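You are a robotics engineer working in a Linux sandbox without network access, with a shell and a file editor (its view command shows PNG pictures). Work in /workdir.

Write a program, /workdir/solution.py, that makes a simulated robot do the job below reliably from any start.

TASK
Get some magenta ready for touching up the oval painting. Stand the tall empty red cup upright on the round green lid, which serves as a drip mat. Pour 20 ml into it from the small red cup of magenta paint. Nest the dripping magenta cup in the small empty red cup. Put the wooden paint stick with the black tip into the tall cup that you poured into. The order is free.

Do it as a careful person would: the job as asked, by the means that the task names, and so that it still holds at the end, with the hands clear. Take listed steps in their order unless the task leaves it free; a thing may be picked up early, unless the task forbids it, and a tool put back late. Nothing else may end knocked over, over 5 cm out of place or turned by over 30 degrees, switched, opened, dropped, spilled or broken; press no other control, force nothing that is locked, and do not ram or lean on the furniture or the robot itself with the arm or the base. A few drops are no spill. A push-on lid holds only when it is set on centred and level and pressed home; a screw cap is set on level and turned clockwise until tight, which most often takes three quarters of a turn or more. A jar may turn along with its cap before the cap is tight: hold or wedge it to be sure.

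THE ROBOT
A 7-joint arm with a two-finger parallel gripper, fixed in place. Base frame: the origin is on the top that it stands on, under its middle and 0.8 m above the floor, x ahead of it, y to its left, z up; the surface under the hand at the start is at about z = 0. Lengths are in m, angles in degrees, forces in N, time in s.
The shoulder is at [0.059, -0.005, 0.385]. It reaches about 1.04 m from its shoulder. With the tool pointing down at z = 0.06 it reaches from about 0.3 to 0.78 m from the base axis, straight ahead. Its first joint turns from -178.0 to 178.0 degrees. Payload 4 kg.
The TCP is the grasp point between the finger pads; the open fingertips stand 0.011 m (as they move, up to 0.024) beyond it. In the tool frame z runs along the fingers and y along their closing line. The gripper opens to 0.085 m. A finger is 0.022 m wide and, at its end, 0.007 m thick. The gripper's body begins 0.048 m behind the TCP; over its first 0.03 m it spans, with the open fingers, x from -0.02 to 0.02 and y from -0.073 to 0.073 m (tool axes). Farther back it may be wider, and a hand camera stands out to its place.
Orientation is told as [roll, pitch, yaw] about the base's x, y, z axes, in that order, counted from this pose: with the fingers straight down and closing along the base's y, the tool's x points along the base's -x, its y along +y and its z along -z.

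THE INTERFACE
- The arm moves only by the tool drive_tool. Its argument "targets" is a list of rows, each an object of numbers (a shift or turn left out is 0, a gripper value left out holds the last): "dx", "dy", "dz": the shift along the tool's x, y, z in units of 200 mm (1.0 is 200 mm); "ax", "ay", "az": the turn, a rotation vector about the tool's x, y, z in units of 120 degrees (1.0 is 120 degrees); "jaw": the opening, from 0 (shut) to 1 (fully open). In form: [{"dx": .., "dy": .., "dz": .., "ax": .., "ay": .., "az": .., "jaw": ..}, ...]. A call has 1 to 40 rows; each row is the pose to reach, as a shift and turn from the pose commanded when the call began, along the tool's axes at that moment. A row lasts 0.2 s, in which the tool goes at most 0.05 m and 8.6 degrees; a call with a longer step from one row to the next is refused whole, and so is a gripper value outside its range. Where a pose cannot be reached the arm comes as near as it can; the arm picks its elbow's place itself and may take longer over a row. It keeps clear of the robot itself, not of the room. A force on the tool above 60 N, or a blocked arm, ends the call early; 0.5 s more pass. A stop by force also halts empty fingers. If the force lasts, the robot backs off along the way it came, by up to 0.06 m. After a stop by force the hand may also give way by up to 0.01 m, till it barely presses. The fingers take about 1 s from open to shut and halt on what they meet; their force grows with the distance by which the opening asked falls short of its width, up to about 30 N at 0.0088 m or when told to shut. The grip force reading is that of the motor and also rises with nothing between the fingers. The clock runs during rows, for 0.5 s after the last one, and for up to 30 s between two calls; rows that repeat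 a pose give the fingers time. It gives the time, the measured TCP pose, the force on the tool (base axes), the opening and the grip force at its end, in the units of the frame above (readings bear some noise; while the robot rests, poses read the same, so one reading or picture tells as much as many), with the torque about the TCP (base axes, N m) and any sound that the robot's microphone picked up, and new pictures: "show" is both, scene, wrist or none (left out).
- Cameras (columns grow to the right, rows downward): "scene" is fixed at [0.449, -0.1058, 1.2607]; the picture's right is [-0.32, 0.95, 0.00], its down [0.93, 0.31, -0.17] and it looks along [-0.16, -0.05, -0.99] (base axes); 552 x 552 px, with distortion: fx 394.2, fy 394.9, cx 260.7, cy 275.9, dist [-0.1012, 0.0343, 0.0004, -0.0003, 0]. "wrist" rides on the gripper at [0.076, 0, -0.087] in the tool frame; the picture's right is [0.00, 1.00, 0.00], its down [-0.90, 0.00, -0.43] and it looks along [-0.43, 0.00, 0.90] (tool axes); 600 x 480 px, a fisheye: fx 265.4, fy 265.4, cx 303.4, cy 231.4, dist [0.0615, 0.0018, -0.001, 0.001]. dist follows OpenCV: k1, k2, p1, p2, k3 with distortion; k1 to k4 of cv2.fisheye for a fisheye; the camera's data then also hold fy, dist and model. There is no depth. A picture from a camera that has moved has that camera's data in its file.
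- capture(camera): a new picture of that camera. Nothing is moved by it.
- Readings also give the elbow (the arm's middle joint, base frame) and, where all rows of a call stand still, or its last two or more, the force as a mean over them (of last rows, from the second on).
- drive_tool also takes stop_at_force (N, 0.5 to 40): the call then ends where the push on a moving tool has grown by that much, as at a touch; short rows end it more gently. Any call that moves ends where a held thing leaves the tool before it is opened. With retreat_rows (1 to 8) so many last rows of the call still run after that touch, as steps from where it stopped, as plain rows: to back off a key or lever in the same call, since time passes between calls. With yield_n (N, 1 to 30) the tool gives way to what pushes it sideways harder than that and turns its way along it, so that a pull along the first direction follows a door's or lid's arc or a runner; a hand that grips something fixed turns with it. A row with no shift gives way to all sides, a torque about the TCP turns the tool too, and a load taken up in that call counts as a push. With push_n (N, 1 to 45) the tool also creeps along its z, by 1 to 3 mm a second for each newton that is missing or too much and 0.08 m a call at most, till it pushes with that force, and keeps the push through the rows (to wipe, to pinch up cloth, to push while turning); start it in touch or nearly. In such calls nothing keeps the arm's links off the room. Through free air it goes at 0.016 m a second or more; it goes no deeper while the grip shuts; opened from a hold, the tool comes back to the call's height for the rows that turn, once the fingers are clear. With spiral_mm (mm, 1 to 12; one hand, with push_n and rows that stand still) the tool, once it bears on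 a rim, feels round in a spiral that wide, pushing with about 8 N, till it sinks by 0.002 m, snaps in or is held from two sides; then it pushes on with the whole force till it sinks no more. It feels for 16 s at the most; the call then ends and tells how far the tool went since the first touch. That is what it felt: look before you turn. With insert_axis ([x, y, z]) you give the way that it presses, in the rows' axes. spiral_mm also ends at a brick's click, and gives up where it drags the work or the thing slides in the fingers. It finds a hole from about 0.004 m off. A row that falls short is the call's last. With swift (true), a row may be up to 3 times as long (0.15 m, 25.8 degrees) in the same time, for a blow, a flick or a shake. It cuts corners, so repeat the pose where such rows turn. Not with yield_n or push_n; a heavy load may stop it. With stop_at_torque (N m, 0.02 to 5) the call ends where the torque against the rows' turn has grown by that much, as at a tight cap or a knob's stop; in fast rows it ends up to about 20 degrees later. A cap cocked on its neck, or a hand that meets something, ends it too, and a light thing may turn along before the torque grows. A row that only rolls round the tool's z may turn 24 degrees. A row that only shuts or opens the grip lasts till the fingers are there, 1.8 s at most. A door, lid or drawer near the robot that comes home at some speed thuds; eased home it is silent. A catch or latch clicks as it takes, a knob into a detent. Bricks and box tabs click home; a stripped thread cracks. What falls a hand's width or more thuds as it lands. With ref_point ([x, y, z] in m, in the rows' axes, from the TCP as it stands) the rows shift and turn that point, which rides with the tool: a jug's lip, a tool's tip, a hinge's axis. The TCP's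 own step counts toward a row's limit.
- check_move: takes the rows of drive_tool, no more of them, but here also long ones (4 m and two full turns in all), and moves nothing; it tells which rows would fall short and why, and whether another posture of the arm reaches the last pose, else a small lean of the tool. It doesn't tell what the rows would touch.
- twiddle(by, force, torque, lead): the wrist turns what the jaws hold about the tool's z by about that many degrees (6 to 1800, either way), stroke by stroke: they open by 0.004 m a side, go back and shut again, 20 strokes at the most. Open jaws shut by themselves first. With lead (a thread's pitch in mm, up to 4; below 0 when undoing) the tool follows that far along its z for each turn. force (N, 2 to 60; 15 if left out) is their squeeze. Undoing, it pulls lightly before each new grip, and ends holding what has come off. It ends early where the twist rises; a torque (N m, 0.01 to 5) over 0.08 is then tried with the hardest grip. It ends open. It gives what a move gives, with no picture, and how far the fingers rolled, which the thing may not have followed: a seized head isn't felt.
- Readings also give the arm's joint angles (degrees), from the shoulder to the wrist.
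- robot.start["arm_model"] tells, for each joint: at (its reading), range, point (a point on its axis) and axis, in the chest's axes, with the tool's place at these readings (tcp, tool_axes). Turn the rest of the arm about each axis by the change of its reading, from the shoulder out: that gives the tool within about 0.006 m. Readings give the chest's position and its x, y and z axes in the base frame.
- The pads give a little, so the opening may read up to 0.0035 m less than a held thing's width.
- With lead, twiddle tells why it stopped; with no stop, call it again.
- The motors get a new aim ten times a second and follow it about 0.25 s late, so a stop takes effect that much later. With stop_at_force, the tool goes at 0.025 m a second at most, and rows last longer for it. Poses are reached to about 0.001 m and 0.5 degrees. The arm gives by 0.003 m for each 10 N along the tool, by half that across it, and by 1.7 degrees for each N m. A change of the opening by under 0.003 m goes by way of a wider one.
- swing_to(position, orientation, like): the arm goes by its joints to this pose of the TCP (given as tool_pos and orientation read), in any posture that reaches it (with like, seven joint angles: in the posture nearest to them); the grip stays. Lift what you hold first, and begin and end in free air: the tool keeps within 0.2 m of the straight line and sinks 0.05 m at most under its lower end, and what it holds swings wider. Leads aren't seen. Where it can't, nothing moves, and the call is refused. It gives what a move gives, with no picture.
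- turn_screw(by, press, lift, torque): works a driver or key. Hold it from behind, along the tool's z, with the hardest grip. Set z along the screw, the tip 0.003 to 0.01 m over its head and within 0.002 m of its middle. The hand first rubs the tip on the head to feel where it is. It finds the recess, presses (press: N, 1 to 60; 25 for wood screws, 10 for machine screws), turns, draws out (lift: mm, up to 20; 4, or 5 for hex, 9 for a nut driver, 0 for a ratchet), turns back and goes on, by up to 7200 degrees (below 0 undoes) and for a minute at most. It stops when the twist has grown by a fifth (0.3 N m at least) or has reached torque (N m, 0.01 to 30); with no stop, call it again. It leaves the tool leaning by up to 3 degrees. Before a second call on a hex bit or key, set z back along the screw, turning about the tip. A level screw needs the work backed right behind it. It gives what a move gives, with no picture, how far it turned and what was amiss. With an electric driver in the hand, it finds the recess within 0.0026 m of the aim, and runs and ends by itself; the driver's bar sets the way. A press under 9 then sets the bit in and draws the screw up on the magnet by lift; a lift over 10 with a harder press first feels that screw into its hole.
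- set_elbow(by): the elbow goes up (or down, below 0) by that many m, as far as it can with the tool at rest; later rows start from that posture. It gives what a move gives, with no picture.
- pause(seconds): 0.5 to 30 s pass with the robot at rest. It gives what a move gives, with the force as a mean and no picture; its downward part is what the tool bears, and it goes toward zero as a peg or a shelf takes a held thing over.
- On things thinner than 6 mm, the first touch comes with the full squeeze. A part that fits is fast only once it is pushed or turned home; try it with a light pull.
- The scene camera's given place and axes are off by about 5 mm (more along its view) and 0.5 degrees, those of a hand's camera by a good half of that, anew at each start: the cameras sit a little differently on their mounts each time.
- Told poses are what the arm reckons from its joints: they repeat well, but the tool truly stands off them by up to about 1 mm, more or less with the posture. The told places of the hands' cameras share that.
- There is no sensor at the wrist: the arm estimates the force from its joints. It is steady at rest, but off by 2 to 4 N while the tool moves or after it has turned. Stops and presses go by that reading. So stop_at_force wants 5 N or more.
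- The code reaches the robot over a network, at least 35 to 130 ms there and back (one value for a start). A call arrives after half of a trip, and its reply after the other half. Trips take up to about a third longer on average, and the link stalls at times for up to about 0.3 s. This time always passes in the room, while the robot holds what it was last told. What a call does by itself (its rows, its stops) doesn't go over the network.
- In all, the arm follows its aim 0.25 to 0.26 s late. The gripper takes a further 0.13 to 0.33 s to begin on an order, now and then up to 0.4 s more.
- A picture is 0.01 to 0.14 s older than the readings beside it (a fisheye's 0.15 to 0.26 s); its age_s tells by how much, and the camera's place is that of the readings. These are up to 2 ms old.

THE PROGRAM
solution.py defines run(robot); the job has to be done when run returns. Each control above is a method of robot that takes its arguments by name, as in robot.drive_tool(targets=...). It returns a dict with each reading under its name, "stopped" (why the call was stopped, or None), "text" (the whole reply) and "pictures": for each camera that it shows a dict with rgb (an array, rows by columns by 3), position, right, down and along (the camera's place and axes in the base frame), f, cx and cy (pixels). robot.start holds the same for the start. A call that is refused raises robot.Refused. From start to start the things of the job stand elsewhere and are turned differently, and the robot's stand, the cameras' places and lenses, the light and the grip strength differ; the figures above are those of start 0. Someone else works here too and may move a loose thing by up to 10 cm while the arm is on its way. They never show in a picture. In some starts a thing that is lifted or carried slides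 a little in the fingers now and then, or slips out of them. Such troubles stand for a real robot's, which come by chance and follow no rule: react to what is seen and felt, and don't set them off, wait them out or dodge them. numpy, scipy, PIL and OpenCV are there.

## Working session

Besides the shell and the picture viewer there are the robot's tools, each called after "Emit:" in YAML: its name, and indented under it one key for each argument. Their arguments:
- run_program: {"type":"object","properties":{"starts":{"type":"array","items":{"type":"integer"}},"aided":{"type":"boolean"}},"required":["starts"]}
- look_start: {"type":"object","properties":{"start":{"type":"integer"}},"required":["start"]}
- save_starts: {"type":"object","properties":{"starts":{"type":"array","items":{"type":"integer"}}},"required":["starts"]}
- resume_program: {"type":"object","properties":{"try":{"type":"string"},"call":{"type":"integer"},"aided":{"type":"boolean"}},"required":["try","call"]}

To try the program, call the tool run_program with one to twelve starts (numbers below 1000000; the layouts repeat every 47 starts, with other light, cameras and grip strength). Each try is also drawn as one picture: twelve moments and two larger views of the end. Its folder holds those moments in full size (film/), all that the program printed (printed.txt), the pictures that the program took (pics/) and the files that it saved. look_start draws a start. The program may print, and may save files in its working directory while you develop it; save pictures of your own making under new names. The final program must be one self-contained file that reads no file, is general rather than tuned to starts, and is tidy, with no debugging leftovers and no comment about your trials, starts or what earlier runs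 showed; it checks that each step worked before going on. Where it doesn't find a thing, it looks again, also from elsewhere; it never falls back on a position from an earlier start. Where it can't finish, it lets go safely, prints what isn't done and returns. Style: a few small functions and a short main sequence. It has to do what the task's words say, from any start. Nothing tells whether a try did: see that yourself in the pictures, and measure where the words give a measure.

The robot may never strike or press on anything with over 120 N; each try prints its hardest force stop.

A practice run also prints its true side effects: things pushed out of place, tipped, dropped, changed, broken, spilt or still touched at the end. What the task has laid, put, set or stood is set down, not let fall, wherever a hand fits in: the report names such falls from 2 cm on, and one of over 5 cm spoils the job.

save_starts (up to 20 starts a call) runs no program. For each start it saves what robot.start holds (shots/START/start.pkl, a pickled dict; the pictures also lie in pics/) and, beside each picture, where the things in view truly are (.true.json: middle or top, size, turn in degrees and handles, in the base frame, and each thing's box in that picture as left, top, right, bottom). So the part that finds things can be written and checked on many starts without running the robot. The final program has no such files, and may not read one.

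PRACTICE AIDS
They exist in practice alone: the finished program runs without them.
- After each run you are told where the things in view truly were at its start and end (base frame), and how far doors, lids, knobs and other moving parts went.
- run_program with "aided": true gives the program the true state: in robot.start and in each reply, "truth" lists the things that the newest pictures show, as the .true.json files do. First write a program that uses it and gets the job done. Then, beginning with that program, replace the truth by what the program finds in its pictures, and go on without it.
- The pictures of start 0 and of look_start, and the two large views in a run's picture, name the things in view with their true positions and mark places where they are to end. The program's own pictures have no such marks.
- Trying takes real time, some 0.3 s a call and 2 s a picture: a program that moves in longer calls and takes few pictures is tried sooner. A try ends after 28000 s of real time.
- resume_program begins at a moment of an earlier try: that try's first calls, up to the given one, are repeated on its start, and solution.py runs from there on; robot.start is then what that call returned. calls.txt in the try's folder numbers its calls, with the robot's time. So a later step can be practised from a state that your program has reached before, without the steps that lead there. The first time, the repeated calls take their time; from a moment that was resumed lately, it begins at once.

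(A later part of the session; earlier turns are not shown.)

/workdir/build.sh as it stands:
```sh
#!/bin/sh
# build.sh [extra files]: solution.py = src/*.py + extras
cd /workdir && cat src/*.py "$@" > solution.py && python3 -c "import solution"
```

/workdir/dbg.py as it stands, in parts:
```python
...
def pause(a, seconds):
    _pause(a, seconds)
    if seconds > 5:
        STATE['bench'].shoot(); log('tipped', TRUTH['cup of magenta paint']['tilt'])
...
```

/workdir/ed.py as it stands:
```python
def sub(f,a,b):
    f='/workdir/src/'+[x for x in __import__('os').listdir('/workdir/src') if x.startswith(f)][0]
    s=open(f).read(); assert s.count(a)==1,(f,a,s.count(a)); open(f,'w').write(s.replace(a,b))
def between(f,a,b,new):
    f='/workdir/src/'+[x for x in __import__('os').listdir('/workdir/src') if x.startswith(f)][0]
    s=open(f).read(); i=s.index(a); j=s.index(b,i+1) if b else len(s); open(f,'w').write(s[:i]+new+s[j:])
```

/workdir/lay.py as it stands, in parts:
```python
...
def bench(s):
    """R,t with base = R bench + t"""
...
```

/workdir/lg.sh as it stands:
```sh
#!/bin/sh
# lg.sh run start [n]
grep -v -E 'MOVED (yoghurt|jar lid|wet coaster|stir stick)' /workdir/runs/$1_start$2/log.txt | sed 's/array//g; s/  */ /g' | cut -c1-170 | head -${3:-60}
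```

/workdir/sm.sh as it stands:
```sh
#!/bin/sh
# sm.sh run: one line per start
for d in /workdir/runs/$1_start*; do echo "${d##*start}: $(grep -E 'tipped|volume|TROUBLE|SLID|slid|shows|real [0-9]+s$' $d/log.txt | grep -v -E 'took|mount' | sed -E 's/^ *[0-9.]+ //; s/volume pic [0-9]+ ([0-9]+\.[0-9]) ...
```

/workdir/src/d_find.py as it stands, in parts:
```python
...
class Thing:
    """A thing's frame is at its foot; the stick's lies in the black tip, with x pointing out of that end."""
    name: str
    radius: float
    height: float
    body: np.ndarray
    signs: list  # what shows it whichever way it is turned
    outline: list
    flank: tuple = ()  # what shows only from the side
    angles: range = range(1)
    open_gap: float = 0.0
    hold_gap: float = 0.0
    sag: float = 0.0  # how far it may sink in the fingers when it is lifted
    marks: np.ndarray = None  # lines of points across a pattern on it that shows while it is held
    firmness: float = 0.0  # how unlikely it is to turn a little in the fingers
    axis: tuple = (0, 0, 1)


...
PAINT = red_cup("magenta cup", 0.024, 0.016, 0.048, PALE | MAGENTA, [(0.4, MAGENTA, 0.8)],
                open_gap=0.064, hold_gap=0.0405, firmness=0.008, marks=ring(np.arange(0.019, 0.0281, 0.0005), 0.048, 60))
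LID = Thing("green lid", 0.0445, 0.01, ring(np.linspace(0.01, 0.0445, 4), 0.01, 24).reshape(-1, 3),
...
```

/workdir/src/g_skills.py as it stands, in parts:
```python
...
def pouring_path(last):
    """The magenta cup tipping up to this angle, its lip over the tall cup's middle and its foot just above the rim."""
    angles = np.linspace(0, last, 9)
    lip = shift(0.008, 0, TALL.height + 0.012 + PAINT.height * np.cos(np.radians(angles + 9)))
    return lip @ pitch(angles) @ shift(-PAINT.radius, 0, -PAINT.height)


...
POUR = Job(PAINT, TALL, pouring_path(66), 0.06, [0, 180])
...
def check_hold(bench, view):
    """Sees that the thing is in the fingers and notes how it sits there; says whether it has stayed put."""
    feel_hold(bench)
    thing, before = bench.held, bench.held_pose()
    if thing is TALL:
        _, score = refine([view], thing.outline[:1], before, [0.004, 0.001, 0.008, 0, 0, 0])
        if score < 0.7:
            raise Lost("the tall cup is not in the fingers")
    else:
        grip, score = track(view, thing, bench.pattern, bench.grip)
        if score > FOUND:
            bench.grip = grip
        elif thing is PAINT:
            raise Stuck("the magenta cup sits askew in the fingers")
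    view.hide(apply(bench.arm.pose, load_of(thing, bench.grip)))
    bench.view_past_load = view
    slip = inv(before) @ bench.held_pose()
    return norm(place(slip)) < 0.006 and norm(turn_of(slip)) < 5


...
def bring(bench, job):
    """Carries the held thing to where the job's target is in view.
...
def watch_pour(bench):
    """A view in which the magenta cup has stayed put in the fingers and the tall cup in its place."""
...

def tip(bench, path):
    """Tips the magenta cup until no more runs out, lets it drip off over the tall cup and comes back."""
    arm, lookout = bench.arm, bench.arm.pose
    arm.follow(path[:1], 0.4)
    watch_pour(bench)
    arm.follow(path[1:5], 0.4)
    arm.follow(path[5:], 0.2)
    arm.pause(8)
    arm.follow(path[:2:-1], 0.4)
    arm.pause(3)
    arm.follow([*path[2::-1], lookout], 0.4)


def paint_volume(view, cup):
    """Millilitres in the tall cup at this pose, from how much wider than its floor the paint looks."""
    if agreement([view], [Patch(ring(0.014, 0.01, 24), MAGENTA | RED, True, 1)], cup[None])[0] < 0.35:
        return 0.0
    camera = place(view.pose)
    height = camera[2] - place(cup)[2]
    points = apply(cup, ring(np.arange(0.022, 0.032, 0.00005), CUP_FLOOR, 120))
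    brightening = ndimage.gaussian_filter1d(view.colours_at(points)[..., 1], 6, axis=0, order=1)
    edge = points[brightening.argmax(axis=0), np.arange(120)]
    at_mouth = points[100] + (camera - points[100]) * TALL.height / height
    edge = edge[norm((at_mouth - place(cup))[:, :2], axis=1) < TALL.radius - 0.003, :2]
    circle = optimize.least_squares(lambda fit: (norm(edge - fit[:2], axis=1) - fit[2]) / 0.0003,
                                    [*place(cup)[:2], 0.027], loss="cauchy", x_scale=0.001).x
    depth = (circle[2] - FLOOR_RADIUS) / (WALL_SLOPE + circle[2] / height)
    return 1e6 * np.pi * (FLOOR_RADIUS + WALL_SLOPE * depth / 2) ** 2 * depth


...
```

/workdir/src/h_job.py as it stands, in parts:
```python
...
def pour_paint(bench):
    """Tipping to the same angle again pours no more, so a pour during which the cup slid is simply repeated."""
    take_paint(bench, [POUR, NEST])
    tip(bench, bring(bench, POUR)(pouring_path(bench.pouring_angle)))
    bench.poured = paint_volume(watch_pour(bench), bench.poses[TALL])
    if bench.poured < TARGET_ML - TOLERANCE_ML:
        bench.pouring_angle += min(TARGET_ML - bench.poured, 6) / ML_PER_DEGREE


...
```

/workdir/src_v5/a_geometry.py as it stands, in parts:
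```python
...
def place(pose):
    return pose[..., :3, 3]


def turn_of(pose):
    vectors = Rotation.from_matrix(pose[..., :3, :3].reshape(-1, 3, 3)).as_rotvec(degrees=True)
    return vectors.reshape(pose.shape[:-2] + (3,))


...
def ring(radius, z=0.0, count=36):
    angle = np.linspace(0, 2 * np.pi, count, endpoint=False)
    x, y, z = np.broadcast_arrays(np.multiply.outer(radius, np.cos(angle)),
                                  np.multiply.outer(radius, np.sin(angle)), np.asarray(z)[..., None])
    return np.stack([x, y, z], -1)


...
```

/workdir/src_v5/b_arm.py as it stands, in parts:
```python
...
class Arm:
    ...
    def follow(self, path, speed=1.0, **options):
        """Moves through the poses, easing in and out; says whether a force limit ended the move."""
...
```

```bash
cd /workdir && cp -r src src_v6 && cat > e1.py <<'EOF'
from ed import *
sub('d','''    firmness: float = 0.0  # how unlikely it is to turn a little in the fingers
''','''    firmness: float = 0.0  # how unlikely it is to turn a little in the fingers
    play: tuple = (0.01, 7)  # the shift and turn in the fingers that do not call for a new plan
''')
sub('d','''                open_gap=0.064, hold_gap=0.0405, firmness=0.008, marks=ring(np.arange(0.019, 0.0281, 0.0005), 0.048, 60))''',
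'''                open_gap=0.064, hold_gap=0.0405, firmness=0.008, play=(0.005, 2.5),
                marks=ring(np.arange(0.019, 0.0281, 0.0005), 0.048, 60))''')
sub('g','''    return norm(place(slip)) < 0.006 and norm(turn_of(slip)) < 5''','''    return norm(place(slip)) < thing.play[0] and norm(turn_of(slip)) < thing.play[1]''')
between('g','def tip(','def paint_volume','''def tip(bench, hand_for):
    """Tips the magenta cup until no more runs out, lets it drip off over the tall cup and comes back."""
    arm, lookout, tipping = bench.arm, bench.arm.pose, pouring_path(bench.pouring_angle)
    arm.follow(hand_for(tipping[:1]), 0.4)
    watch_pour(bench)
    path = hand_for(tipping)
    arm.follow(path[1:5], 0.4)
    arm.follow(path[5:], 0.2)
    arm.pause(8)
    arm.follow(path[:2:-1], 0.4)
    arm.pause(3)
    arm.follow([*path[2::-1], lookout], 0.4)


''')
sub('h','tip(bench, bring(bench, POUR)(pouring_path(bench.pouring_angle)))','tip(bench, bring(bench, POUR))')
EOF
PYTHONPATH=. python3 e1.py && ./build.sh dbg.py && echo ok
```

```text
ok
```

Emit:
run_program:
  starts: [54,47,3,9,15,19,20,21,23,24,27,28]
  aided: true

```text
start 54: the program ran to its end; ended at 359 s after 210 calls; force stops 0; side effects: none; picture: runs/050_start54/film.png
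truly, at the start (base frame, m): mixing cup middle [0.818, -0.173, 0.043], turned -179.0 degrees; tub lid middle [0.409, -0.139, 0.005], turned -43.0 degrees; cup of magenta paint middle [0.609, 0.071, 0.024], turned -172.0 degrees; spare paint cup middle [0.482, -0.379, 0.024], turned 51.0 degrees; paint stick middle [0.24, -0.282, 0.001], turned 20.0 degrees; cup of black paint middle [0.516, -0.254, 0.043], turned -45.0 degrees
truly, at the end (base frame, m): mixing cup middle [0.48, -0.175, 0.053], turned 111.0 degrees; tub lid middle [0.481, -0.177, 0.005], turned -43.0 degrees; cup of magenta paint middle [0.483, -0.379, 0.05], turned -173.0 degrees; spare paint cup middle [0.483, -0.379, 0.024], turned 50.0 degrees; paint stick middle [0.497, -0.168, 0.078], turned 112.0 degrees; cup of black paint middle [0.516, -0.254, 0.043], turned -45.0 degrees; oval painting middle [0.311, 0.074, 0.063], turned -60.0 degrees; cup of purple paint middle [0.583, -0.166, 0.024], turned -114.0 degrees
truly, parts that move: blower switch slides from 0 (shut) to 9 (open) mm: 0 at the start, 0 to 0 on the way, 0 at the end; kitchen scale tare button slides from 0 (shut) to 2 (open) mm: -0 at the start, -0 to -0 on the way, -0 at the end; spinner knob turns from 0 (shut) to 90 (open) degrees: 0 at the start, 0 to 0 on the way, 0 at the end; spinner platter turns from 0 (shut) to 360 (open) degrees: 0 at the start, 0 to 0 on the way, 0 at the end; small spray bottle trigger turns from 0 (shut) to 20 (open) degrees: -0 at the start, -0 to -0 on the way, -0 at the end; medium pump slides from 0 (shut) to 13 (open) mm: -0 at the start, -0 to -0 on the way, -0 at the end; dial turns from 0 (shut) to 355 (open) degrees: 0 at the start, 0 to 0 on the way, 0 at the end
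stand_tall_cup: the green lid is no longer where it was

start 47: the program ran to its end; ended at 324 s after 181 calls; force stops 0; side effects: none; picture: runs/050_start47/film.png
truly, at the start (base frame, m): mixing cup middle [0.023, -0.502, 0.043], turned -131.0 degrees; tub lid middle [0.727, 0.05, 0.005], turned -38.0 degrees; cup of magenta paint middle [0.465, -0.162, 0.024], turned -16.0 degrees; spare paint cup middle [0.305, -0.07, 0.024], turned 144.0 degrees; paint stick middle [0.457, -0.056, 0.001], turned 56.0 degrees; small spray bottle trigger middle [-0.05, -0.299, 0.18], turned to -0.0 degrees (shut 0.0, open 20.0); medium pump middle [-0.01, -0.6, 0.196], slid to -0.0 (shut 0.0, open 0.013); small spray bottle middle [-0.05, -0.33, 0.112], turned -90.0 degrees; kitchen roll middle [0.15, -0.685, 0.115], turned 180.0 degrees; medium jug middle [-0.01, -0.62, 0.082], turned 180.0 degrees; kitchen scale middle [0.13, -0.24, 0.009], turned 180.0 degrees; cup of yellow paint middle [0.325, -0.385, 0.024], turned 110.0 degrees; dial middle [-0.04, -0.18, 0.048], turned to 0.0 degrees (shut 0.0, open 355.0); cup of purple paint middle [0.32, -0.295, 0.024], turned 111.0 degrees; sponge middle [0.31, -0.524, 0.016]; kitchen scale tare button middle [0.075, -0.154, 0.019], slid to -0.0 (shut 0.0, open 0.002)
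truly, at the end (base frame, m): mixing cup middle [0.723, 0.053, 0.053], turned 10.0 degrees; tub lid middle [0.727, 0.05, 0.005], turned -38.0 degrees; cup of magenta paint middle [0.304, -0.072, 0.053], turned 67.0 degrees; spare paint cup middle [0.304, -0.072, 0.024], turned 141.0 degrees; paint stick middle [0.738, 0.043, 0.078], turned 59.0 degrees; oval painting middle [0.682, -0.273, 0.063], turned 165.0 degrees; cup of black paint middle [0.305, -0.185, 0.043], turned 180.0 degrees; cup of purple paint middle [0.32, -0.295, 0.024], turned 111.0 degrees
truly, parts that move: small spray bottle trigger turns from 0 (shut) to 20 (open) degrees: -0 at the start, -0 to -0 on the way, -0 at the end; medium pump slides from 0 (shut) to 13 (open) mm: -0 at the start, -0 to -0 on the way, -0 at the end; dial turns from 0 (shut) to 355 (open) degrees: 0 at the start, 0 to 0 on the way, 0 at the end; kitchen scale tare button slides from 0 (shut) to 2 (open) mm: -0 at the start, -0 to -0 on the way, -0 at the end
stand_tall_cup: the tall cup is no longer where it was

start 3: the program ran to its end; ended at 344 s after 190 calls; force stops 0; side effects: none; picture: runs/050_start3/film.png
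truly, at the start (base frame, m): mixing cup middle [0.826, -0.184, 0.043], turned -114.0 degrees; tub lid middle [0.25, -0.368, 0.005], turned -147.0 degrees; cup of magenta paint middle [0.573, 0.016, 0.024], turned 69.0 degrees; spare paint cup middle [0.458, -0.384, 0.024], turned 163.0 degrees; paint stick middle [0.32, -0.309, 0.001], turned -123.0 degrees; cup of black paint middle [0.516, -0.254, 0.043], turned -45.0 degrees; cup of purple paint middle [0.583, -0.166, 0.024], turned -114.0 degrees; oval painting middle [0.311, 0.074, 0.063], turned -60.0 degrees; cup of yellow paint middle [0.644, -0.099, 0.024], turned -115.0 degrees
truly, at the end (base frame, m): mixing cup middle [0.253, -0.375, 0.053], turned -174.0 degrees; tub lid middle [0.25, -0.368, 0.005], turned -147.0 degrees; cup of magenta paint middle [0.459, -0.383, 0.053], turned 70.0 degrees; spare paint cup middle [0.459, -0.383, 0.024], turned 163.0 degrees; paint stick middle [0.235, -0.381, 0.078], turned -68.0 degrees
truly, parts that move: blower switch slides from 0 (shut) to 9 (open) mm: 0 at the start, 0 to 0 on the way, 0 at the end; kitchen scale tare button slides from 0 (shut) to 2 (open) mm: -0 at the start, -0 to -0 on the way, -0 at the end; medium pump slides from 0 (shut) to 13 (open) mm: -0 at the start, -0 to -0 on the way, -0 at the end; small spray bottle trigger turns from 0 (shut) to 20 (open) degrees: -0 at the start, -0 to -0 on the way, -0 at the end; dial turns from 0 (shut) to 355 (open) degrees: 0 at the start, 0 to 0 on the way, 0 at the end
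stand_tall_cup: the tall cup is no longer where it was

start 9: the program ran to its end; ended at 330 s after 181 calls; force stops 0; side effects: none; picture: runs/050_start9/film.png
truly, at the start (base frame, m): mixing cup middle [0.12, -0.488, 0.043], turned -16.0 degrees; tub lid middle [0.734, 0.009, 0.005], turned -146.0 degrees; cup of magenta paint middle [0.446, -0.406, 0.024], turned -32.0 degrees; spare paint cup middle [0.444, -0.225, 0.024], turned 49.0 degrees; paint stick middle [0.563, -0.004, 0.001], turned 142.0 degrees; oval painting middle [0.682, -0.273, 0.063], turned 165.0 degrees; cup of black paint middle [0.305, -0.185, 0.043], turned 180.0 degrees; cup of purple paint middle [0.32, -0.295, 0.024], turned 111.0 degrees; cup of yellow paint middle [0.325, -0.385, 0.024], turned 110.0 degrees; yoghurt pot middle [0.583, -0.473, 0.03], turned -37.0 degrees
truly, at the end (base frame, m): mixing cup middle [0.726, 0.011, 0.053], turned 132.0 degrees; tub lid middle [0.734, 0.009, 0.005], turned -146.0 degrees; cup of magenta paint middle [0.444, -0.226, 0.051], turned -54.0 degrees; spare paint cup middle [0.444, -0.226, 0.024], turned 49.0 degrees; paint stick middle [0.743, 0.002, 0.078], turned 61.0 degrees; oval painting middle [0.682, -0.273, 0.063], turned 165.0 degrees; cup of black paint middle [0.305, -0.185, 0.043], turned 180.0 degrees; cup of purple paint middle [0.32, -0.295, 0.024], turned 111.0 degrees; yoghurt pot middle [0.583, -0.473, 0.03], turned -37.0 degrees
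truly, parts that move: small spray bottle trigger turns from 0 (shut) to 20 (open) degrees: -0 at the start, -0 to -0 on the way, -0 at the end; medium pump slides from 0 (shut) to 13 (open) mm: -0 at the start, -0 to -0 on the way, -0 at the end; dial turns from 0 (shut) to 355 (open) degrees: 0 at the start, 0 to 0 on the way, 0 at the end; kitchen scale tare button slides from 0 (shut) to 2 (open) mm: -0 at the start, -0 to -0 on the way, -0 at the end
stand_tall_cup: the tall cup is no longer where it was

start 15: the program ran to its end; ended at 345 s after 170 calls; force stops 0; side effects: none; picture: runs/050_start15/film.png
truly, at the start (base frame, m): mixing cup middle [0.904, -0.219, 0.043], turned 74.0 degrees; tub lid middle [0.325, -0.194, 0.005], turned 101.0 degrees; cup of magenta paint middle [0.68, 0.059, 0.024], turned 119.0 degrees; spare paint cup middle [0.504, -0.167, 0.024], turned 47.0 degrees; paint stick middle [0.352, -0.403, 0.001], turned 179.0 degrees; cup of black paint middle [0.552, -0.29, 0.043], turned -45.0 degrees; cup of purple paint middle [0.619, -0.201, 0.024], turned -114.0 degrees; cup of yellow paint middle [0.679, -0.134, 0.024], turned -115.0 degrees; oval painting middle [0.347, 0.039, 0.063], turned -60.0 degrees; yoghurt pot middle [0.558, 0.11, 0.03], turned 98.0 degrees
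truly, at the end (base frame, m): mixing cup middle [0.322, -0.196, 0.053], turned 94.0 degrees; tub lid middle [0.325, -0.194, 0.005], turned 101.0 degrees; cup of magenta paint middle [0.504, -0.168, 0.051], turned 118.0 degrees; spare paint cup middle [0.504, -0.168, 0.024], turned 47.0 degrees; paint stick middle [0.326, -0.178, 0.077], turned 166.0 degrees; yoghurt pot middle [0.308, -0.014, 0.03], turned -145.0 degrees; oval painting middle [0.347, 0.039, 0.063], turned -60.0 degrees
truly, parts that move: blower switch slides from 0 (shut) to 9 (open) mm: 0 at the start, 0 to 0 on the way, 0 at the end; spinner platter turns from 0 (shut) to 360 (open) degrees: 0 at the start, 0 to 0 on the way, 0 at the end; kitchen scale tare button slides from 0 (shut) to 2 (open) mm: -0 at the start, -0 to -0 on the way, -0 at the end; medium pump slides from 0 (shut) to 13 (open) mm: -0 at the start, -0 to -0 on the way, -0 at the end; small spray bottle trigger turns from 0 (shut) to 20 (open) degrees: -0 at the start, -0 to -0 on the way, -0 at the end; dial turns from 0 (shut) to 355 (open) degrees: 0 at the start, 0 to 0 on the way, 0 at the end

start 19: the program ran to its end; ended at 229 s after 152 calls; force stops 0; side effects: none; picture: runs/050_start19/film.png
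truly, at the start (base frame, m): mixing cup middle [0.921, -0.349, 0.043], turned 137.0 degrees; tub lid middle [0.246, -0.324, 0.005], turned -69.0 degrees; cup of magenta paint middle [0.673, -0.052, 0.024], turned -37.0 degrees; spare paint cup middle [0.576, -0.116, 0.024], turned 115.0 degrees; paint stick middle [0.495, -0.485, 0.001], turned 40.0 degrees; oval painting middle [0.382, 0.003, 0.063], turned -60.0 degrees; cup of black paint middle [0.587, -0.325, 0.043], turned -45.0 degrees; cup of purple paint middle [0.654, -0.237, 0.024], turned -114.0 degrees
truly, at the end (base frame, m): mixing cup middle [1.002, -0.323, 0.043], turned 141.0 degrees; tub lid middle [0.246, -0.324, 0.005], turned -69.0 degrees; cup of magenta paint middle [0.673, -0.052, 0.024], turned -37.0 degrees; spare paint cup middle [0.576, -0.116, 0.024], turned 115.0 degrees; paint stick middle [0.495, -0.485, 0.001], turned 40.0 degrees; oval painting middle [0.382, 0.003, 0.063], turned -60.0 degrees; cup of black paint middle [0.587, -0.325, 0.043], turned -45.0 degrees; cup of purple paint middle [0.654, -0.237, 0.024], turned -114.0 degrees; cup of yellow paint middle [0.714, -0.169, 0.024], turned -115.0 degrees; yoghurt pot middle [0.594, 0.075, 0.03], turned 98.0 degrees
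truly, parts that move: blower switch slides from 0 (shut) to 9 (open) mm: 0 at the start, 0 to 0 on the way, 0 at the end; spinner platter turns from 0 (shut) to 360 (open) degrees: 0 at the start, 0 to 0 on the way, 0 at the end; spinner knob turns from 0 (shut) to 90 (open) degrees: 0 at the start, 0 to 0 on the way, 0 at the end; medium pump slides from 0 (shut) to 13 (open) mm: -0 at the start, -0 to -0 on the way, -0 at the end; small spray bottle trigger turns from 0 (shut) to 20 (open) degrees: -0 at the start, -0 to -0 on the way, -0 at the end; kitchen scale tare button slides from 0 (shut) to 2 (open) mm: -0 at the start, -0 to -0 on the way, -0 at the end; dial turns from 0 (shut) to 355 (open) degrees: 0 at the start, 0 to 0 on the way, 0 at the end
stand_tall_cup: the tall cup is no longer where it was
stand_tall_cup: the hand has no clear way there
stand_tall_cup: the hand has no clear way there
stand_tall_cup: the hand has no clear way there
stand_tall_cup: the hand has no clear way there
Not done: stand_tall_cup, pour_paint, nest_cups, add_stick

start 20: the program ran to its end; ended at 634 s after 366 calls; force stops 0; side effects: none; picture: runs/050_start20/film.png
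truly, at the start (base frame, m): mixing cup middle [0.904, -0.263, 0.043], turned -27.0 degrees; tub lid middle [0.35, -0.344, 0.005], turned 99.0 degrees; cup of magenta paint middle [0.453, -0.261, 0.024], turned -19.0 degrees; spare paint cup middle [0.653, -0.121, 0.024], turned -142.0 degrees; paint stick middle [0.509, -0.515, 0.001], turned 40.0 degrees; oval painting middle [0.382, 0.003, 0.063], turned -60.0 degrees; cup of black paint middle [0.587, -0.325, 0.043], turned -45.0 degrees; cup of purple paint middle [0.654, -0.237, 0.024], turned -114.0 degrees; yoghurt pot middle [0.594, 0.075, 0.03], turned 98.0 degrees; cup of yellow paint middle [0.714, -0.169, 0.024], turned -115.0 degrees
truly, at the end (base frame, m): mixing cup middle [0.347, -0.345, 0.053], turned -16.0 degrees; tub lid middle [0.35, -0.344, 0.005], turned 99.0 degrees; cup of magenta paint middle [0.651, -0.121, 0.051], turned 34.0 degrees; spare paint cup middle [0.651, -0.121, 0.024], turned -142.0 degrees; paint stick middle [0.366, -0.346, 0.078], turned 86.0 degrees; oval painting middle [0.382, 0.003, 0.063], turned -60.0 degrees; yoghurt pot middle [0.594, 0.075, 0.03], turned 98.0 degrees; cup of purple paint middle [0.654, -0.237, 0.024], turned -114.0 degrees; cup of yellow paint middle [0.714, -0.169, 0.024], turned -115.0 degrees; cup of black paint middle [0.587, -0.325, 0.043], turned -45.0 degrees; yoghurt pot middle [0.562, 0.204, 0.03], turned 161.0 degrees
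truly, parts that move: blower switch slides from 0 (shut) to 9 (open) mm: 0 at the start, 0 to 0 on the way, 0 at the end; spinner platter turns from 0 (shut) to 360 (open) degrees: 0 at the start, 0 to 0 on the way, 0 at the end; spinner knob turns from 0 (shut) to 90 (open) degrees: 0 at the start, 0 to 0 on the way, 0 at the end; medium pump slides from 0 (shut) to 13 (open) mm: -0 at the start, -0 to -0 on the way, -0 at the end; small spray bottle trigger turns from 0 (shut) to 20 (open) degrees: -0 at the start, -0 to -0 on the way, -0 at the end; kitchen scale tare button slides from 0 (shut) to 2 (open) mm: -0 at the start, -0 to -0 on the way, -0 at the end; dial turns from 0 (shut) to 355 (open) degrees: 0 at the start, 0 to 0 on the way, 0 at the end
add_stick: the paint stick is not to be seen
add_stick: the hand has no clear way there
add_stick: the hand has no clear way there
add_stick: the hand has no clear way there
Not done: add_stick

start 21: the program ran to its end; ended at 300 s after 156 calls; force stops 0; side effects: none; picture: runs/050_start21/film.png
truly, at the start (base frame, m): mixing cup middle [0.818, -0.219, 0.043], turned 52.0 degrees; tub lid middle [0.193, -0.199, 0.005], turned -145.0 degrees; cup of magenta paint middle [0.473, -0.135, 0.024], turned 30.0 degrees; spare paint cup middle [0.323, -0.177, 0.024], turned 4.0 degrees; paint stick middle [0.471, -0.554, 0.001], turned 73.0 degrees; yoghurt pot middle [0.523, 0.145, 0.03], turned 98.0 degrees; oval painting middle [0.311, 0.074, 0.063], turned -60.0 degrees; cup of yellow paint middle [0.644, -0.099, 0.024], turned -115.0 degrees; yoghurt pot middle [0.491, 0.274, 0.03], turned 161.0 degrees; cup of purple paint middle [0.583, -0.166, 0.024], turned -114.0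 degrees; jar lid middle [0.636, 0.354, 0.092], turned -53.0 degrees; sponge middle [0.752, -0.011, 0.016]; cup of black paint middle [0.516, -0.254, 0.043], turned -45.0 degrees
truly, at the end (base frame, m): mixing cup middle [0.194, -0.199, 0.053], turned -29.0 degrees; tub lid middle [0.193, -0.199, 0.005], turned -145.0 degrees; cup of magenta paint middle [0.322, -0.177, 0.052], turned 60.0 degrees; spare paint cup middle [0.322, -0.177, 0.024], turned 3.0 degrees; paint stick middle [0.211, -0.191, 0.078], turned 116.0 degrees; yoghurt pot middle [0.272, 0.021, 0.03], turned -145.0 degrees
truly, parts that move: blower switch slides from 0 (shut) to 9 (open) mm: 0 at the start, 0 to 0 on the way, 0 at the end; kitchen scale tare button slides from 0 (shut) to 2 (open) mm: -0 at the start, -0 to -0 on the way, -0 at the end; medium pump slides from 0 (shut) to 13 (open) mm: -0 at the start, -0 to -0 on the way, -0 at the end; small spray bottle trigger turns from 0 (shut) to 20 (open) degrees: -0 at the start, -0 to -0 on the way, -0 at the end; dial turns from 0 (shut) to 355 (open) degrees: 0 at the start, 0 to 0 on the way, 0 at the end

start 23: the program ran to its end; ended at 390 s after 231 calls; force stops 0; side effects: none; picture: runs/050_start23/film.png
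truly, at the start (base frame, m): mixing cup middle [0.909, -0.176, 0.043], turned -171.0 degrees; tub lid middle [0.176, -0.269, 0.005], turned 42.0 degrees; cup of magenta paint middle [0.71, 0.005, 0.024], turned 48.0 degrees; spare paint cup middle [0.311, -0.385, 0.024], turned -142.0 degrees; paint stick middle [0.309, -0.522, 0.001], turned 11.0 degrees; cup of black paint middle [0.552, -0.36, 0.043], turned -45.0 degrees
truly, at the end (base frame, m): mixing cup middle [0.177, -0.274, 0.053], turned 170.0 degrees; tub lid middle [0.176, -0.269, 0.005], turned 42.0 degrees; cup of magenta paint middle [0.311, -0.384, 0.052], turned -53.0 degrees; spare paint cup middle [0.311, -0.384, 0.024], turned -141.0 degrees; paint stick middle [0.163, -0.286, 0.078], turned -46.0 degrees; yoghurt pot middle [0.308, -0.085, 0.03], turned -145.0 degrees; oval painting middle [0.347, -0.032, 0.063], turned -60.0 degrees
truly, parts that move: blower switch slides from 0 (shut) to 9 (open) mm: 0 at the start, 0 to 0 on the way, 0 at the end; spinner platter turns from 0 (shut) to 360 (open) degrees: 0 at the start, 0 to 0 on the way, 0 at the end; spinner knob turns from 0 (shut) to 90 (open) degrees: 0 at the start, 0 to 0 on the way, 0 at the end; medium pump slides from 0 (shut) to 13 (open) mm: -0 at the start, -0 to -0 on the way, -0 at the end; small spray bottle trigger turns from 0 (shut) to 20 (open) degrees: -0 at the start, -0 to -0 on the way, -0 at the end; kitchen scale tare button slides from 0 (shut) to 2 (open) mm: -0 at the start, -0 to -0 on the way, -0 at the end; dial turns from 0 (shut) to 355 (open) degrees: 0 at the start, 0 to 0 on the way, 0 at the end

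start 24: the program ran to its end; ended at 428 s after 231 calls; force stops 0; side effects: none; picture: runs/050_start24/film.png
truly, at the start (base frame, m): mixing cup middle [0.947, -0.152, 0.043], turned -77.0 degrees; tub lid middle [0.369, -0.31, 0.005], turned -70.0 degrees; cup of magenta paint middle [0.507, -0.261, 0.024], turned 48.0 degrees; spare paint cup middle [0.531, -0.45, 0.024], turned 17.0 degrees; paint stick middle [0.519, -0.585, 0.001], turned -56.0 degrees; oval painting middle [0.382, 0.003, 0.063], turned -60.0 degrees; yoghurt pot middle [0.562, 0.203, 0.03], turned 161.0 degrees; yoghurt pot middle [0.594, 0.074, 0.03], turned 98.0 degrees; jar lid middle [0.545, 0.423, 0.092], turned -41.0 degrees; jar lid middle [0.618, 0.382, 0.092], turned -23.0 degrees; jar lid middle [0.707, 0.283, 0.092], turned -53.0 degrees; blow pipe middle [0.278, 0.373, 0.01], turned -41.0 degrees; jar of purple paint middle [0.545, 0.423, 0.048], turned -41.0 degrees; jar of black paint middle [0.618, 0.382, 0.048], turned -23.0 degrees; mouth tube middle [0.141, 0.242, 0.011], turned -41.0 degrees; varnish jar middle [0.707, 0.283, 0.048], turned -53.0 degrees
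truly, at the end (base frame, m): mixing cup middle [0.366, -0.309, 0.053], turned -67.0 degrees; tub lid middle [0.369, -0.31, 0.005], turned -70.0 degrees; cup of magenta paint middle [0.533, -0.453, 0.052], turned 110.0 degrees; spare paint cup middle [0.533, -0.453, 0.024], turned 15.0 degrees; paint stick middle [0.374, -0.293, 0.078], turned 152.0 degrees; yoghurt pot middle [0.343, -0.049, 0.03], turned -145.0 degrees; oval painting middle [0.382, 0.003, 0.063], turned -60.0 degrees
truly, parts that move: blower switch slides from 0 (shut) to 9 (open) mm: 0 at the start, 0 to 0 on the way, 0 at the end; spinner platter turns from 0 (shut) to 360 (open) degrees: 0 at the start, 0 to 0 on the way, 0 at the end; spinner knob turns from 0 (shut) to 90 (open) degrees: 0 at the start, 0 to 0 on the way, 0 at the end; medium pump slides from 0 (shut) to 13 (open) mm: -0 at the start, -0 to -0 on the way, -0 at the end; small spray bottle trigger turns from 0 (shut) to 20 (open) degrees: -0 at the start, -0 to -0 on the way, -0 at the end; kitchen scale tare button slides from 0 (shut) to 2 (open) mm: -0 at the start, -0 to -0 on the way, -0 at the end; dial turns from 0 (shut) to 355 (open) degrees: 0 at the start, 0 to 0 on the way, 0 at the end
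stand_tall_cup: the tall cup is no longer where it was

start 27: the program ran to its end; ended at 301 s after 158 calls; force stops 0; side effects: none; picture: runs/050_start27/film.png
truly, at the start (base frame, m): mixing cup middle [0.863, -0.232, 0.043], turned 110.0 degrees; tub lid middle [0.335, -0.208, 0.005], turned 129.0 degrees; cup of magenta paint middle [0.57, -0.109, 0.024], turned -76.0 degrees; spare paint cup middle [0.459, -0.402, 0.024], turned -138.0 degrees; paint stick middle [0.212, -0.323, 0.001], turned -16.0 degrees; cup of black paint middle [0.552, -0.29, 0.043], turned -45.0 degrees
truly, at the end (base frame, m): mixing cup middle [0.333, -0.21, 0.053], turned 130.0 degrees; tub lid middle [0.335, -0.208, 0.005], turned 129.0 degrees; cup of magenta paint middle [0.459, -0.403, 0.053], turned -73.0 degrees; spare paint cup middle [0.459, -0.403, 0.024], turned -138.0 degrees; paint stick middle [0.334, -0.228, 0.078], turned 2.0 degrees; yoghurt pot middle [0.308, -0.014, 0.03], turned -145.0 degrees; oval painting middle [0.347, 0.039, 0.063], turned -60.0 degrees
truly, parts that move: blower switch slides from 0 (shut) to 9 (open) mm: 0 at the start, 0 to 0 on the way, 0 at the end; spinner platter turns from 0 (shut) to 360 (open) degrees: 0 at the start, 0 to 0 on the way, 0 at the end; kitchen scale tare button slides from 0 (shut) to 2 (open) mm: -0 at the start, -0 to -0 on the way, -0 at the end; medium pump slides from 0 (shut) to 13 (open) mm: -0 at the start, -0 to -0 on the way, -0 at the end; small spray bottle trigger turns from 0 (shut) to 20 (open) degrees: -0 at the start, -0 to -0 on the way, -0 at the end; dial turns from 0 (shut) to 355 (open) degrees: 0 at the start, 0 to 0 on the way, 0 at the end

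start 28: the program ran to its end; ended at 292 s after 156 calls; force stops 0; side effects: none; picture: runs/050_start28/film.png
truly, at the start (base frame, m): mixing cup middle [0.897, -0.105, 0.043], turned 43.0 degrees; tub lid middle [0.492, -0.171, 0.005], turned 57.0 degrees; cup of magenta paint middle [0.649, -0.012, 0.024], turned 26.0 degrees; spare paint cup middle [0.499, -0.369, 0.024], turned -136.0 degrees; paint stick middle [0.417, -0.491, 0.001], turned -145.0 degrees; cup of black paint middle [0.552, -0.29, 0.043], turned -45.0 degrees; cup of purple paint middle [0.619, -0.201, 0.024], turned -114.0 degrees; cup of yellow paint middle [0.679, -0.134, 0.024], turned -115.0 degrees; kitchen scale middle [0.714, -0.374, 0.009], turned -45.0 degrees; oval painting middle [0.347, 0.039, 0.063], turned -60.0 degrees
truly, at the end (base frame, m): mixing cup middle [0.492, -0.169, 0.053], turned -16.0 degrees; tub lid middle [0.492, -0.171, 0.005], turned 57.0 degrees; cup of magenta paint middle [0.498, -0.365, 0.052], turned -54.0 degrees; spare paint cup middle [0.498, -0.365, 0.024], turned -136.0 degrees; paint stick middle [0.486, -0.187, 0.078], turned -16.0 degrees; cup of black paint middle [0.552, -0.29, 0.043], turned -45.0 degrees; oval painting middle [0.347, 0.039, 0.063], turned -60.0 degrees; cup of purple paint middle [0.619, -0.201, 0.024], turned -114.0 degrees
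truly, parts that move: blower switch slides from 0 (shut) to 9 (open) mm: 0 at the start, 0 to 0 on the way, 0 at the end; spinner platter turns from 0 (shut) to 360 (open) degrees: 0 at the start, 0 to 0 on the way, 0 at the end; medium pump slides from 0 (shut) to 13 (open) mm: -0 at the start, -0 to -0 on the way, -0 at the end; small spray bottle trigger turns from 0 (shut) to 20 (open) degrees: -0 at the start, -0 to -0 on the way, -0 at the end; kitchen scale tare button slides from 0 (shut) to 2 (open) mm: -0 at the start, -0 to -0 on the way, -0 at the end; dial turns from 0 (shut) to 355 (open) degrees: 0 at the start, 0 to 0 on the way, 0 at the end
```

```bash
cd /workdir && ./sm.sh 050; ./lg.sh 050 19 30; ./lg.sh 050 20 120 | tail -n +28
```

```text
15: tipped 61;vol 16.0;tipped 65;vol 18.8;stick shows True;real 1058s;
19: !the tall cup is no longer where it was;approach TROUBLE the hand has no clear way there;grasp TROUBLE the hand has no clear way there;approach TROUBLE the hand has no clear way there;grasp TROUBLE the hand has no clear way there;approach TROUBLE the hand has no clear way there;grasp TROUBLE the hand has no clear way there;approach TROUBLE the hand has no clear way there;grasp TROUBLE the hand has no clear way there;real 453s;
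20: tipped 60;vol 19.7;stick shows False;approach TROUBLE the hand has no clear way there;grasp TROUBLE the hand has no clear way there;approach TROUBLE the hand has no clear way there;slide TROUBLE the hand has no clear way there;approach TROUBLE the hand has no clear way there;grasp TROUBLE the hand has no clear way there;approach TROUBLE the hand has no clear way there;slide TROUBLE the hand has no clear way there;approach TROUBLE the hand has no clear way there;grasp TROUBLE the hand has no clear way there;approach TROUBLE the hand has no clear way there;slide TROUBLE the hand has no clear way there;real 1376s;
21: tipped 61;vol 19.4;stick shows True;real 845s;
23: tipped 61;vol 17.7;stick shows True;real 956s;
24: !the tall cup is no longer where it was;tipped 60;vol 17.3;approach TROUBLE the hand has no clear way there;grasp TROUBLE the hand has no clear way there;slid paint stick [-0.095  0.055  0.   ];approach TROUBLE the hand has no clear way there;grasp TROUBLE the hand has no clear way there;slid paint stick [-0.095  0.055  0.   ];paint-SLID;stick shows True;real 1015s;
27: tipped 61;vol 17.9;stick shows True;real 891s;
28: tipped 60;vol 18.4;stick shows True;real 824s;
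3: !the tall cup is no longer where it was;magen-SLID;tipped 60;vol 18.6;stick shows True;real 1022s;
47: !the tall cup is no longer where it was;tipped 61;vol 18.6;stick shows True;real 911s;
54: !the green lid is no longer where it wa;tipped 61;vol 19.6;stick shows True;real 950s;
9: !the tall cup is no longer where it was;tipped 60;vol 18.7;stick shows True;real 958s;
 7.9 unwind
 43.4 search painting pic 9 0.75 (([-1.2, 1. ]), 0)
 43.4 search tall cup pic 9 0.65 (([-3. , -0.6, -0.5]), 0)
 43.4 search magenta cup pic 9 0.74 (([-2.1, -1. , 0. ]), 0)
 43.4 search small empty cup pic 9 0.62 (([ 0.9, -1.6, 0. ]), 0)
 43.4 search green lid pic 9 0.72 (([-0.1, -0.5, 0. ]), 0)
 43.4 search paint stick pic 9 0.81 (([-0.9, -1.2, -1. ]), 0)
 43.4 mount [5.498 0.55 9.488] [-0.167 0.041 -0.054] real 122s
 64.5 search green lid pic 11 0.78 (([-1.5, 1.1, 0. ]), 0)
 67.9 unwind
 78.5 search tall cup pic 14 0.98 (([-2.1, -1.6, -0.5]), 0)
 85.6 MOVED mixing cup [0.921, -0.349, 0.043] -> [1.002, -0.323, 0.043] tilt 0
 85.6 approach #0/16 cost 0.36 swivel 3 tilt 42 q [-27 73 -11 52 21 14 -10] 
 85.6 confirm tall cup pic 15 False 0.00 (([-83.1, -27.6, -0.5]), 0)
 85.6 grasp TROUBLE the tall cup is no longer where it was
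 96.8 unwind
 102.1 search green lid pic 17 0.81 (([-1.3, 1.3, 0. ]), 0)
 105.6 unwind
 116.0 search tall cup pic 20 0.90 (([-1.7, -1.1, -0.5]), 0)
 120.1 approach TROUBLE the hand has no clear way there
 120.1 grasp TROUBLE the hand has no clear way there
 127.6 unwind
 132.7 search green lid pic 22 0.82 (([-2.5, 1. , 0. ]), 0)
 136.2 unwind
 147.8 search tall cup pic 25 0.94 (([-2.3, -1.3, -0.5]), 0)
 152.1 approach TROUBLE the hand has no clear way there
 152.1 grasp TROUBLE the hand has no clear way there
 159.6 unwind
 164.8 search green lid pic 27 0.82 (([-2.4, 0.9, 0. ]), 0)
 168.2 unwind
 161.6 took magenta cup 0.0443 11.9 real 43s
 164.5 hold magenta cup pic 28 gap 0.0443 track 0.95 [ 0. 0.2 -0.1] [-0.2 -0. 0.1] err (([-0.7, -0. , 0. ]), 1) nom 1 
 173.3 approach #0/108 cost 0.00 swivel -78 tilt 66 q [-28 34 24 114 -23 36 -23] spin
 173.3 hold magenta cup pic 29 gap 0.0443 track 0.82 [-0.6 -0.1 0.1] [ 0.1 -0.1 0.1] err (([-0.5, -0.3, -0.5]), 0) nom 0 
 173.3 confirm tall cup pic 29 True 1.00 (([-2.1, 0.7, -0.5]), 0)
 177.6 hold magenta cup pic 30 gap 0.0443 track 0.85 [ 0. -0.1 0.2] [ 0.1 -0.1 0. ] err (([-0.2, -0.1, 0.1]), 0) nom 0 
 177.6 confirm tall cup pic 30 True 0.99 (([-0.9, 0.4, -0.5]), 0)
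 197.4 tipped 60
 209.0 hold magenta cup pic 32 gap 0.0443 track 0.83 [-0.1 0.1 -0. ] [ 0. 0.2 -0. ] err (([ 0.1, -0.1, 0.2]), 0) nom 0 
 209.0 confirm tall cup pic 32 True 1.00 (([-1.6, 0.5, -0.5]), 0)
 209.0 volume pic 32 19.784541029816225
 220.1 approach #0/108 cost 0.00 swivel 11 tilt 0 q [-12 46 2 86 -2 48 14] 
 220.1 hold magenta cup pic 33 gap 0.0443 track 0.80 [ 1. 0.2 -0. ] [0.3 0.4 0.1] err (([-1.3, 0.5, -0.6]), 0) nom 1 
 220.1 confirm small empty cup pic 33 True 0.96 (([-1.4, -0.9, 0. ]), 0)
 229.4 stop: stopped in row 19: the force on the tool changed by as much as was ask [0.6525, -0.1217, 0.0758]
 234.7 released
 234.7 confirm magenta cup pic 34 True 0.71 (([-2. , -0.8, -1. ]), 1)
 241.7 search paint stick pic 36 0.89 (([-1.7, -0.2, -1. ]), 0)
 248.8 approach #0/2 cost 0.67 swivel -0 tilt 12 q [-44 66 13 54 -15 49 7] spin
 248.8 confirm paint stick pic 37 True 0.91 (([-1.7, -0.7, -1. ]), 0)
 250.5 confirm paint stick pic 38 True 0.93 (([-1.1, -1.3, -1. ]), 0)
 256.5 stop: stopped in row 12: the force on the tool changed by as much as was ask [0.5425, -0.5568, 0.025]
 261.8 took paint stick 0.018 3.4 real 28s
 264.8 hold paint stick pic 40 gap 0.0183 track 0.99 [-1.5 0. 1.4] [ 0.4 -0.4 -0.1] err (([ 1. , -1.1, 1.1]), 0) nom 0 
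 272.9 approach #0/188 cost 0.02 swivel 80 tilt 78 q [-104 18 -33 123 -24 33 83] spin
 272.9 hold paint stick pic 41 gap 0.0183 track 0.98 [ 1.9 -3. 2.5] [-0.9 -1.8 -1.5] err (([-0.2, -0.7, 0.8]), 13) nom 15 
 272.9 confirm tall cup pic 41 True 0.99 (([-2.1, 0.6, -0.5]), 0)
 287.4 released
 294.8 search tall cup pic 43 0.66 (([-1.9, 0.8, -0.5]), 0)
 294.8 stick shows False
 294.8 confirm green lid pic 43 True 0.80 (([-0.7, -0.9, 0. ]), 0)
 300.7 search paint stick pic 45 0.08 (([ 76.2, 63.6, -78. ]), 57)
 335.9 search paint stick pic 55 0.27 (([ -6.8, 477. , -78. ]), 57)
 352.4 search paint stick pic 57 0.41 (([ 28.3, 508.2, -78. ]), 57)
 390.9 search paint stick pic 67 0.21 (([ 97.1, 426.9, -78. ]), 57)
 410.2 search paint stick pic 69 0.38 (([ 41.9, 512.8, -78. ]), 57)
 426.0 unwind
 431.8 search paint stick pic 71 0.47 (([ 17.8, 509.3, -78. ]), 57)
 435.7 unwind
 439.3 approach TROUBLE the hand has no clear way there
 439.3 grasp TROUBLE the hand has no clear way there
 443.4 approach TROUBLE the hand has no clear way there
 443.4 slide TROUBLE the hand has no clear way there
 450.5 unwind
 456.9 search paint stick pic 73 0.45 (([ 19.7, 495.2, -78. ]), 57)
 494.9 search paint stick pic 83 0.23 (([-668.7, 453.4, -78. ]), 57)
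 508.9 check: would fall short: row 27, 28, 29 (row 27: the arm would meet the robot's body; short by 0.052 m and 13.0 degrees; no clear posture reaches the last pose fro
 508.9 check: would fall short: row 25, 26, 27, 28, 29 (row 25: the arm would meet the robot's body; short by 0.052 m and 10.0 degrees; another posture of the arm reaches
 523.8 search paint stick pic 85 0.04 (([-563.1, 288.6, -78. ]), 57)
 567.9 search paint stick pic 95 0.24 (([113.6, 489. , -78. ]), 57)
 586.0 search paint stick pic 97 0.51 (([107.4, 436.8, -78. ]), 57)
 591.1 unwind
 595.0 approach TROUBLE the hand has no clear way there
 595.0 grasp TROUBLE the hand has no clear way there
 599.2 approach TROUBLE the hand has no clear way there
 599.2 slide TROUBLE the hand has no clear way there
 606.2 unwind
 611.9 search paint stick pic 99 0.52 (([107.7, 440.7, -78. ]), 57)
 616.8 approach TROUBLE the hand has no clear way there
 616.8 grasp TROUBLE the hand has no clear way there
 620.9 approach TROUBLE the hand has no clear way there
 620.9 slide TROUBLE the hand has no clear way there
 629.5 unwind
 634.1 unwind
 634.1 real 1376s
```

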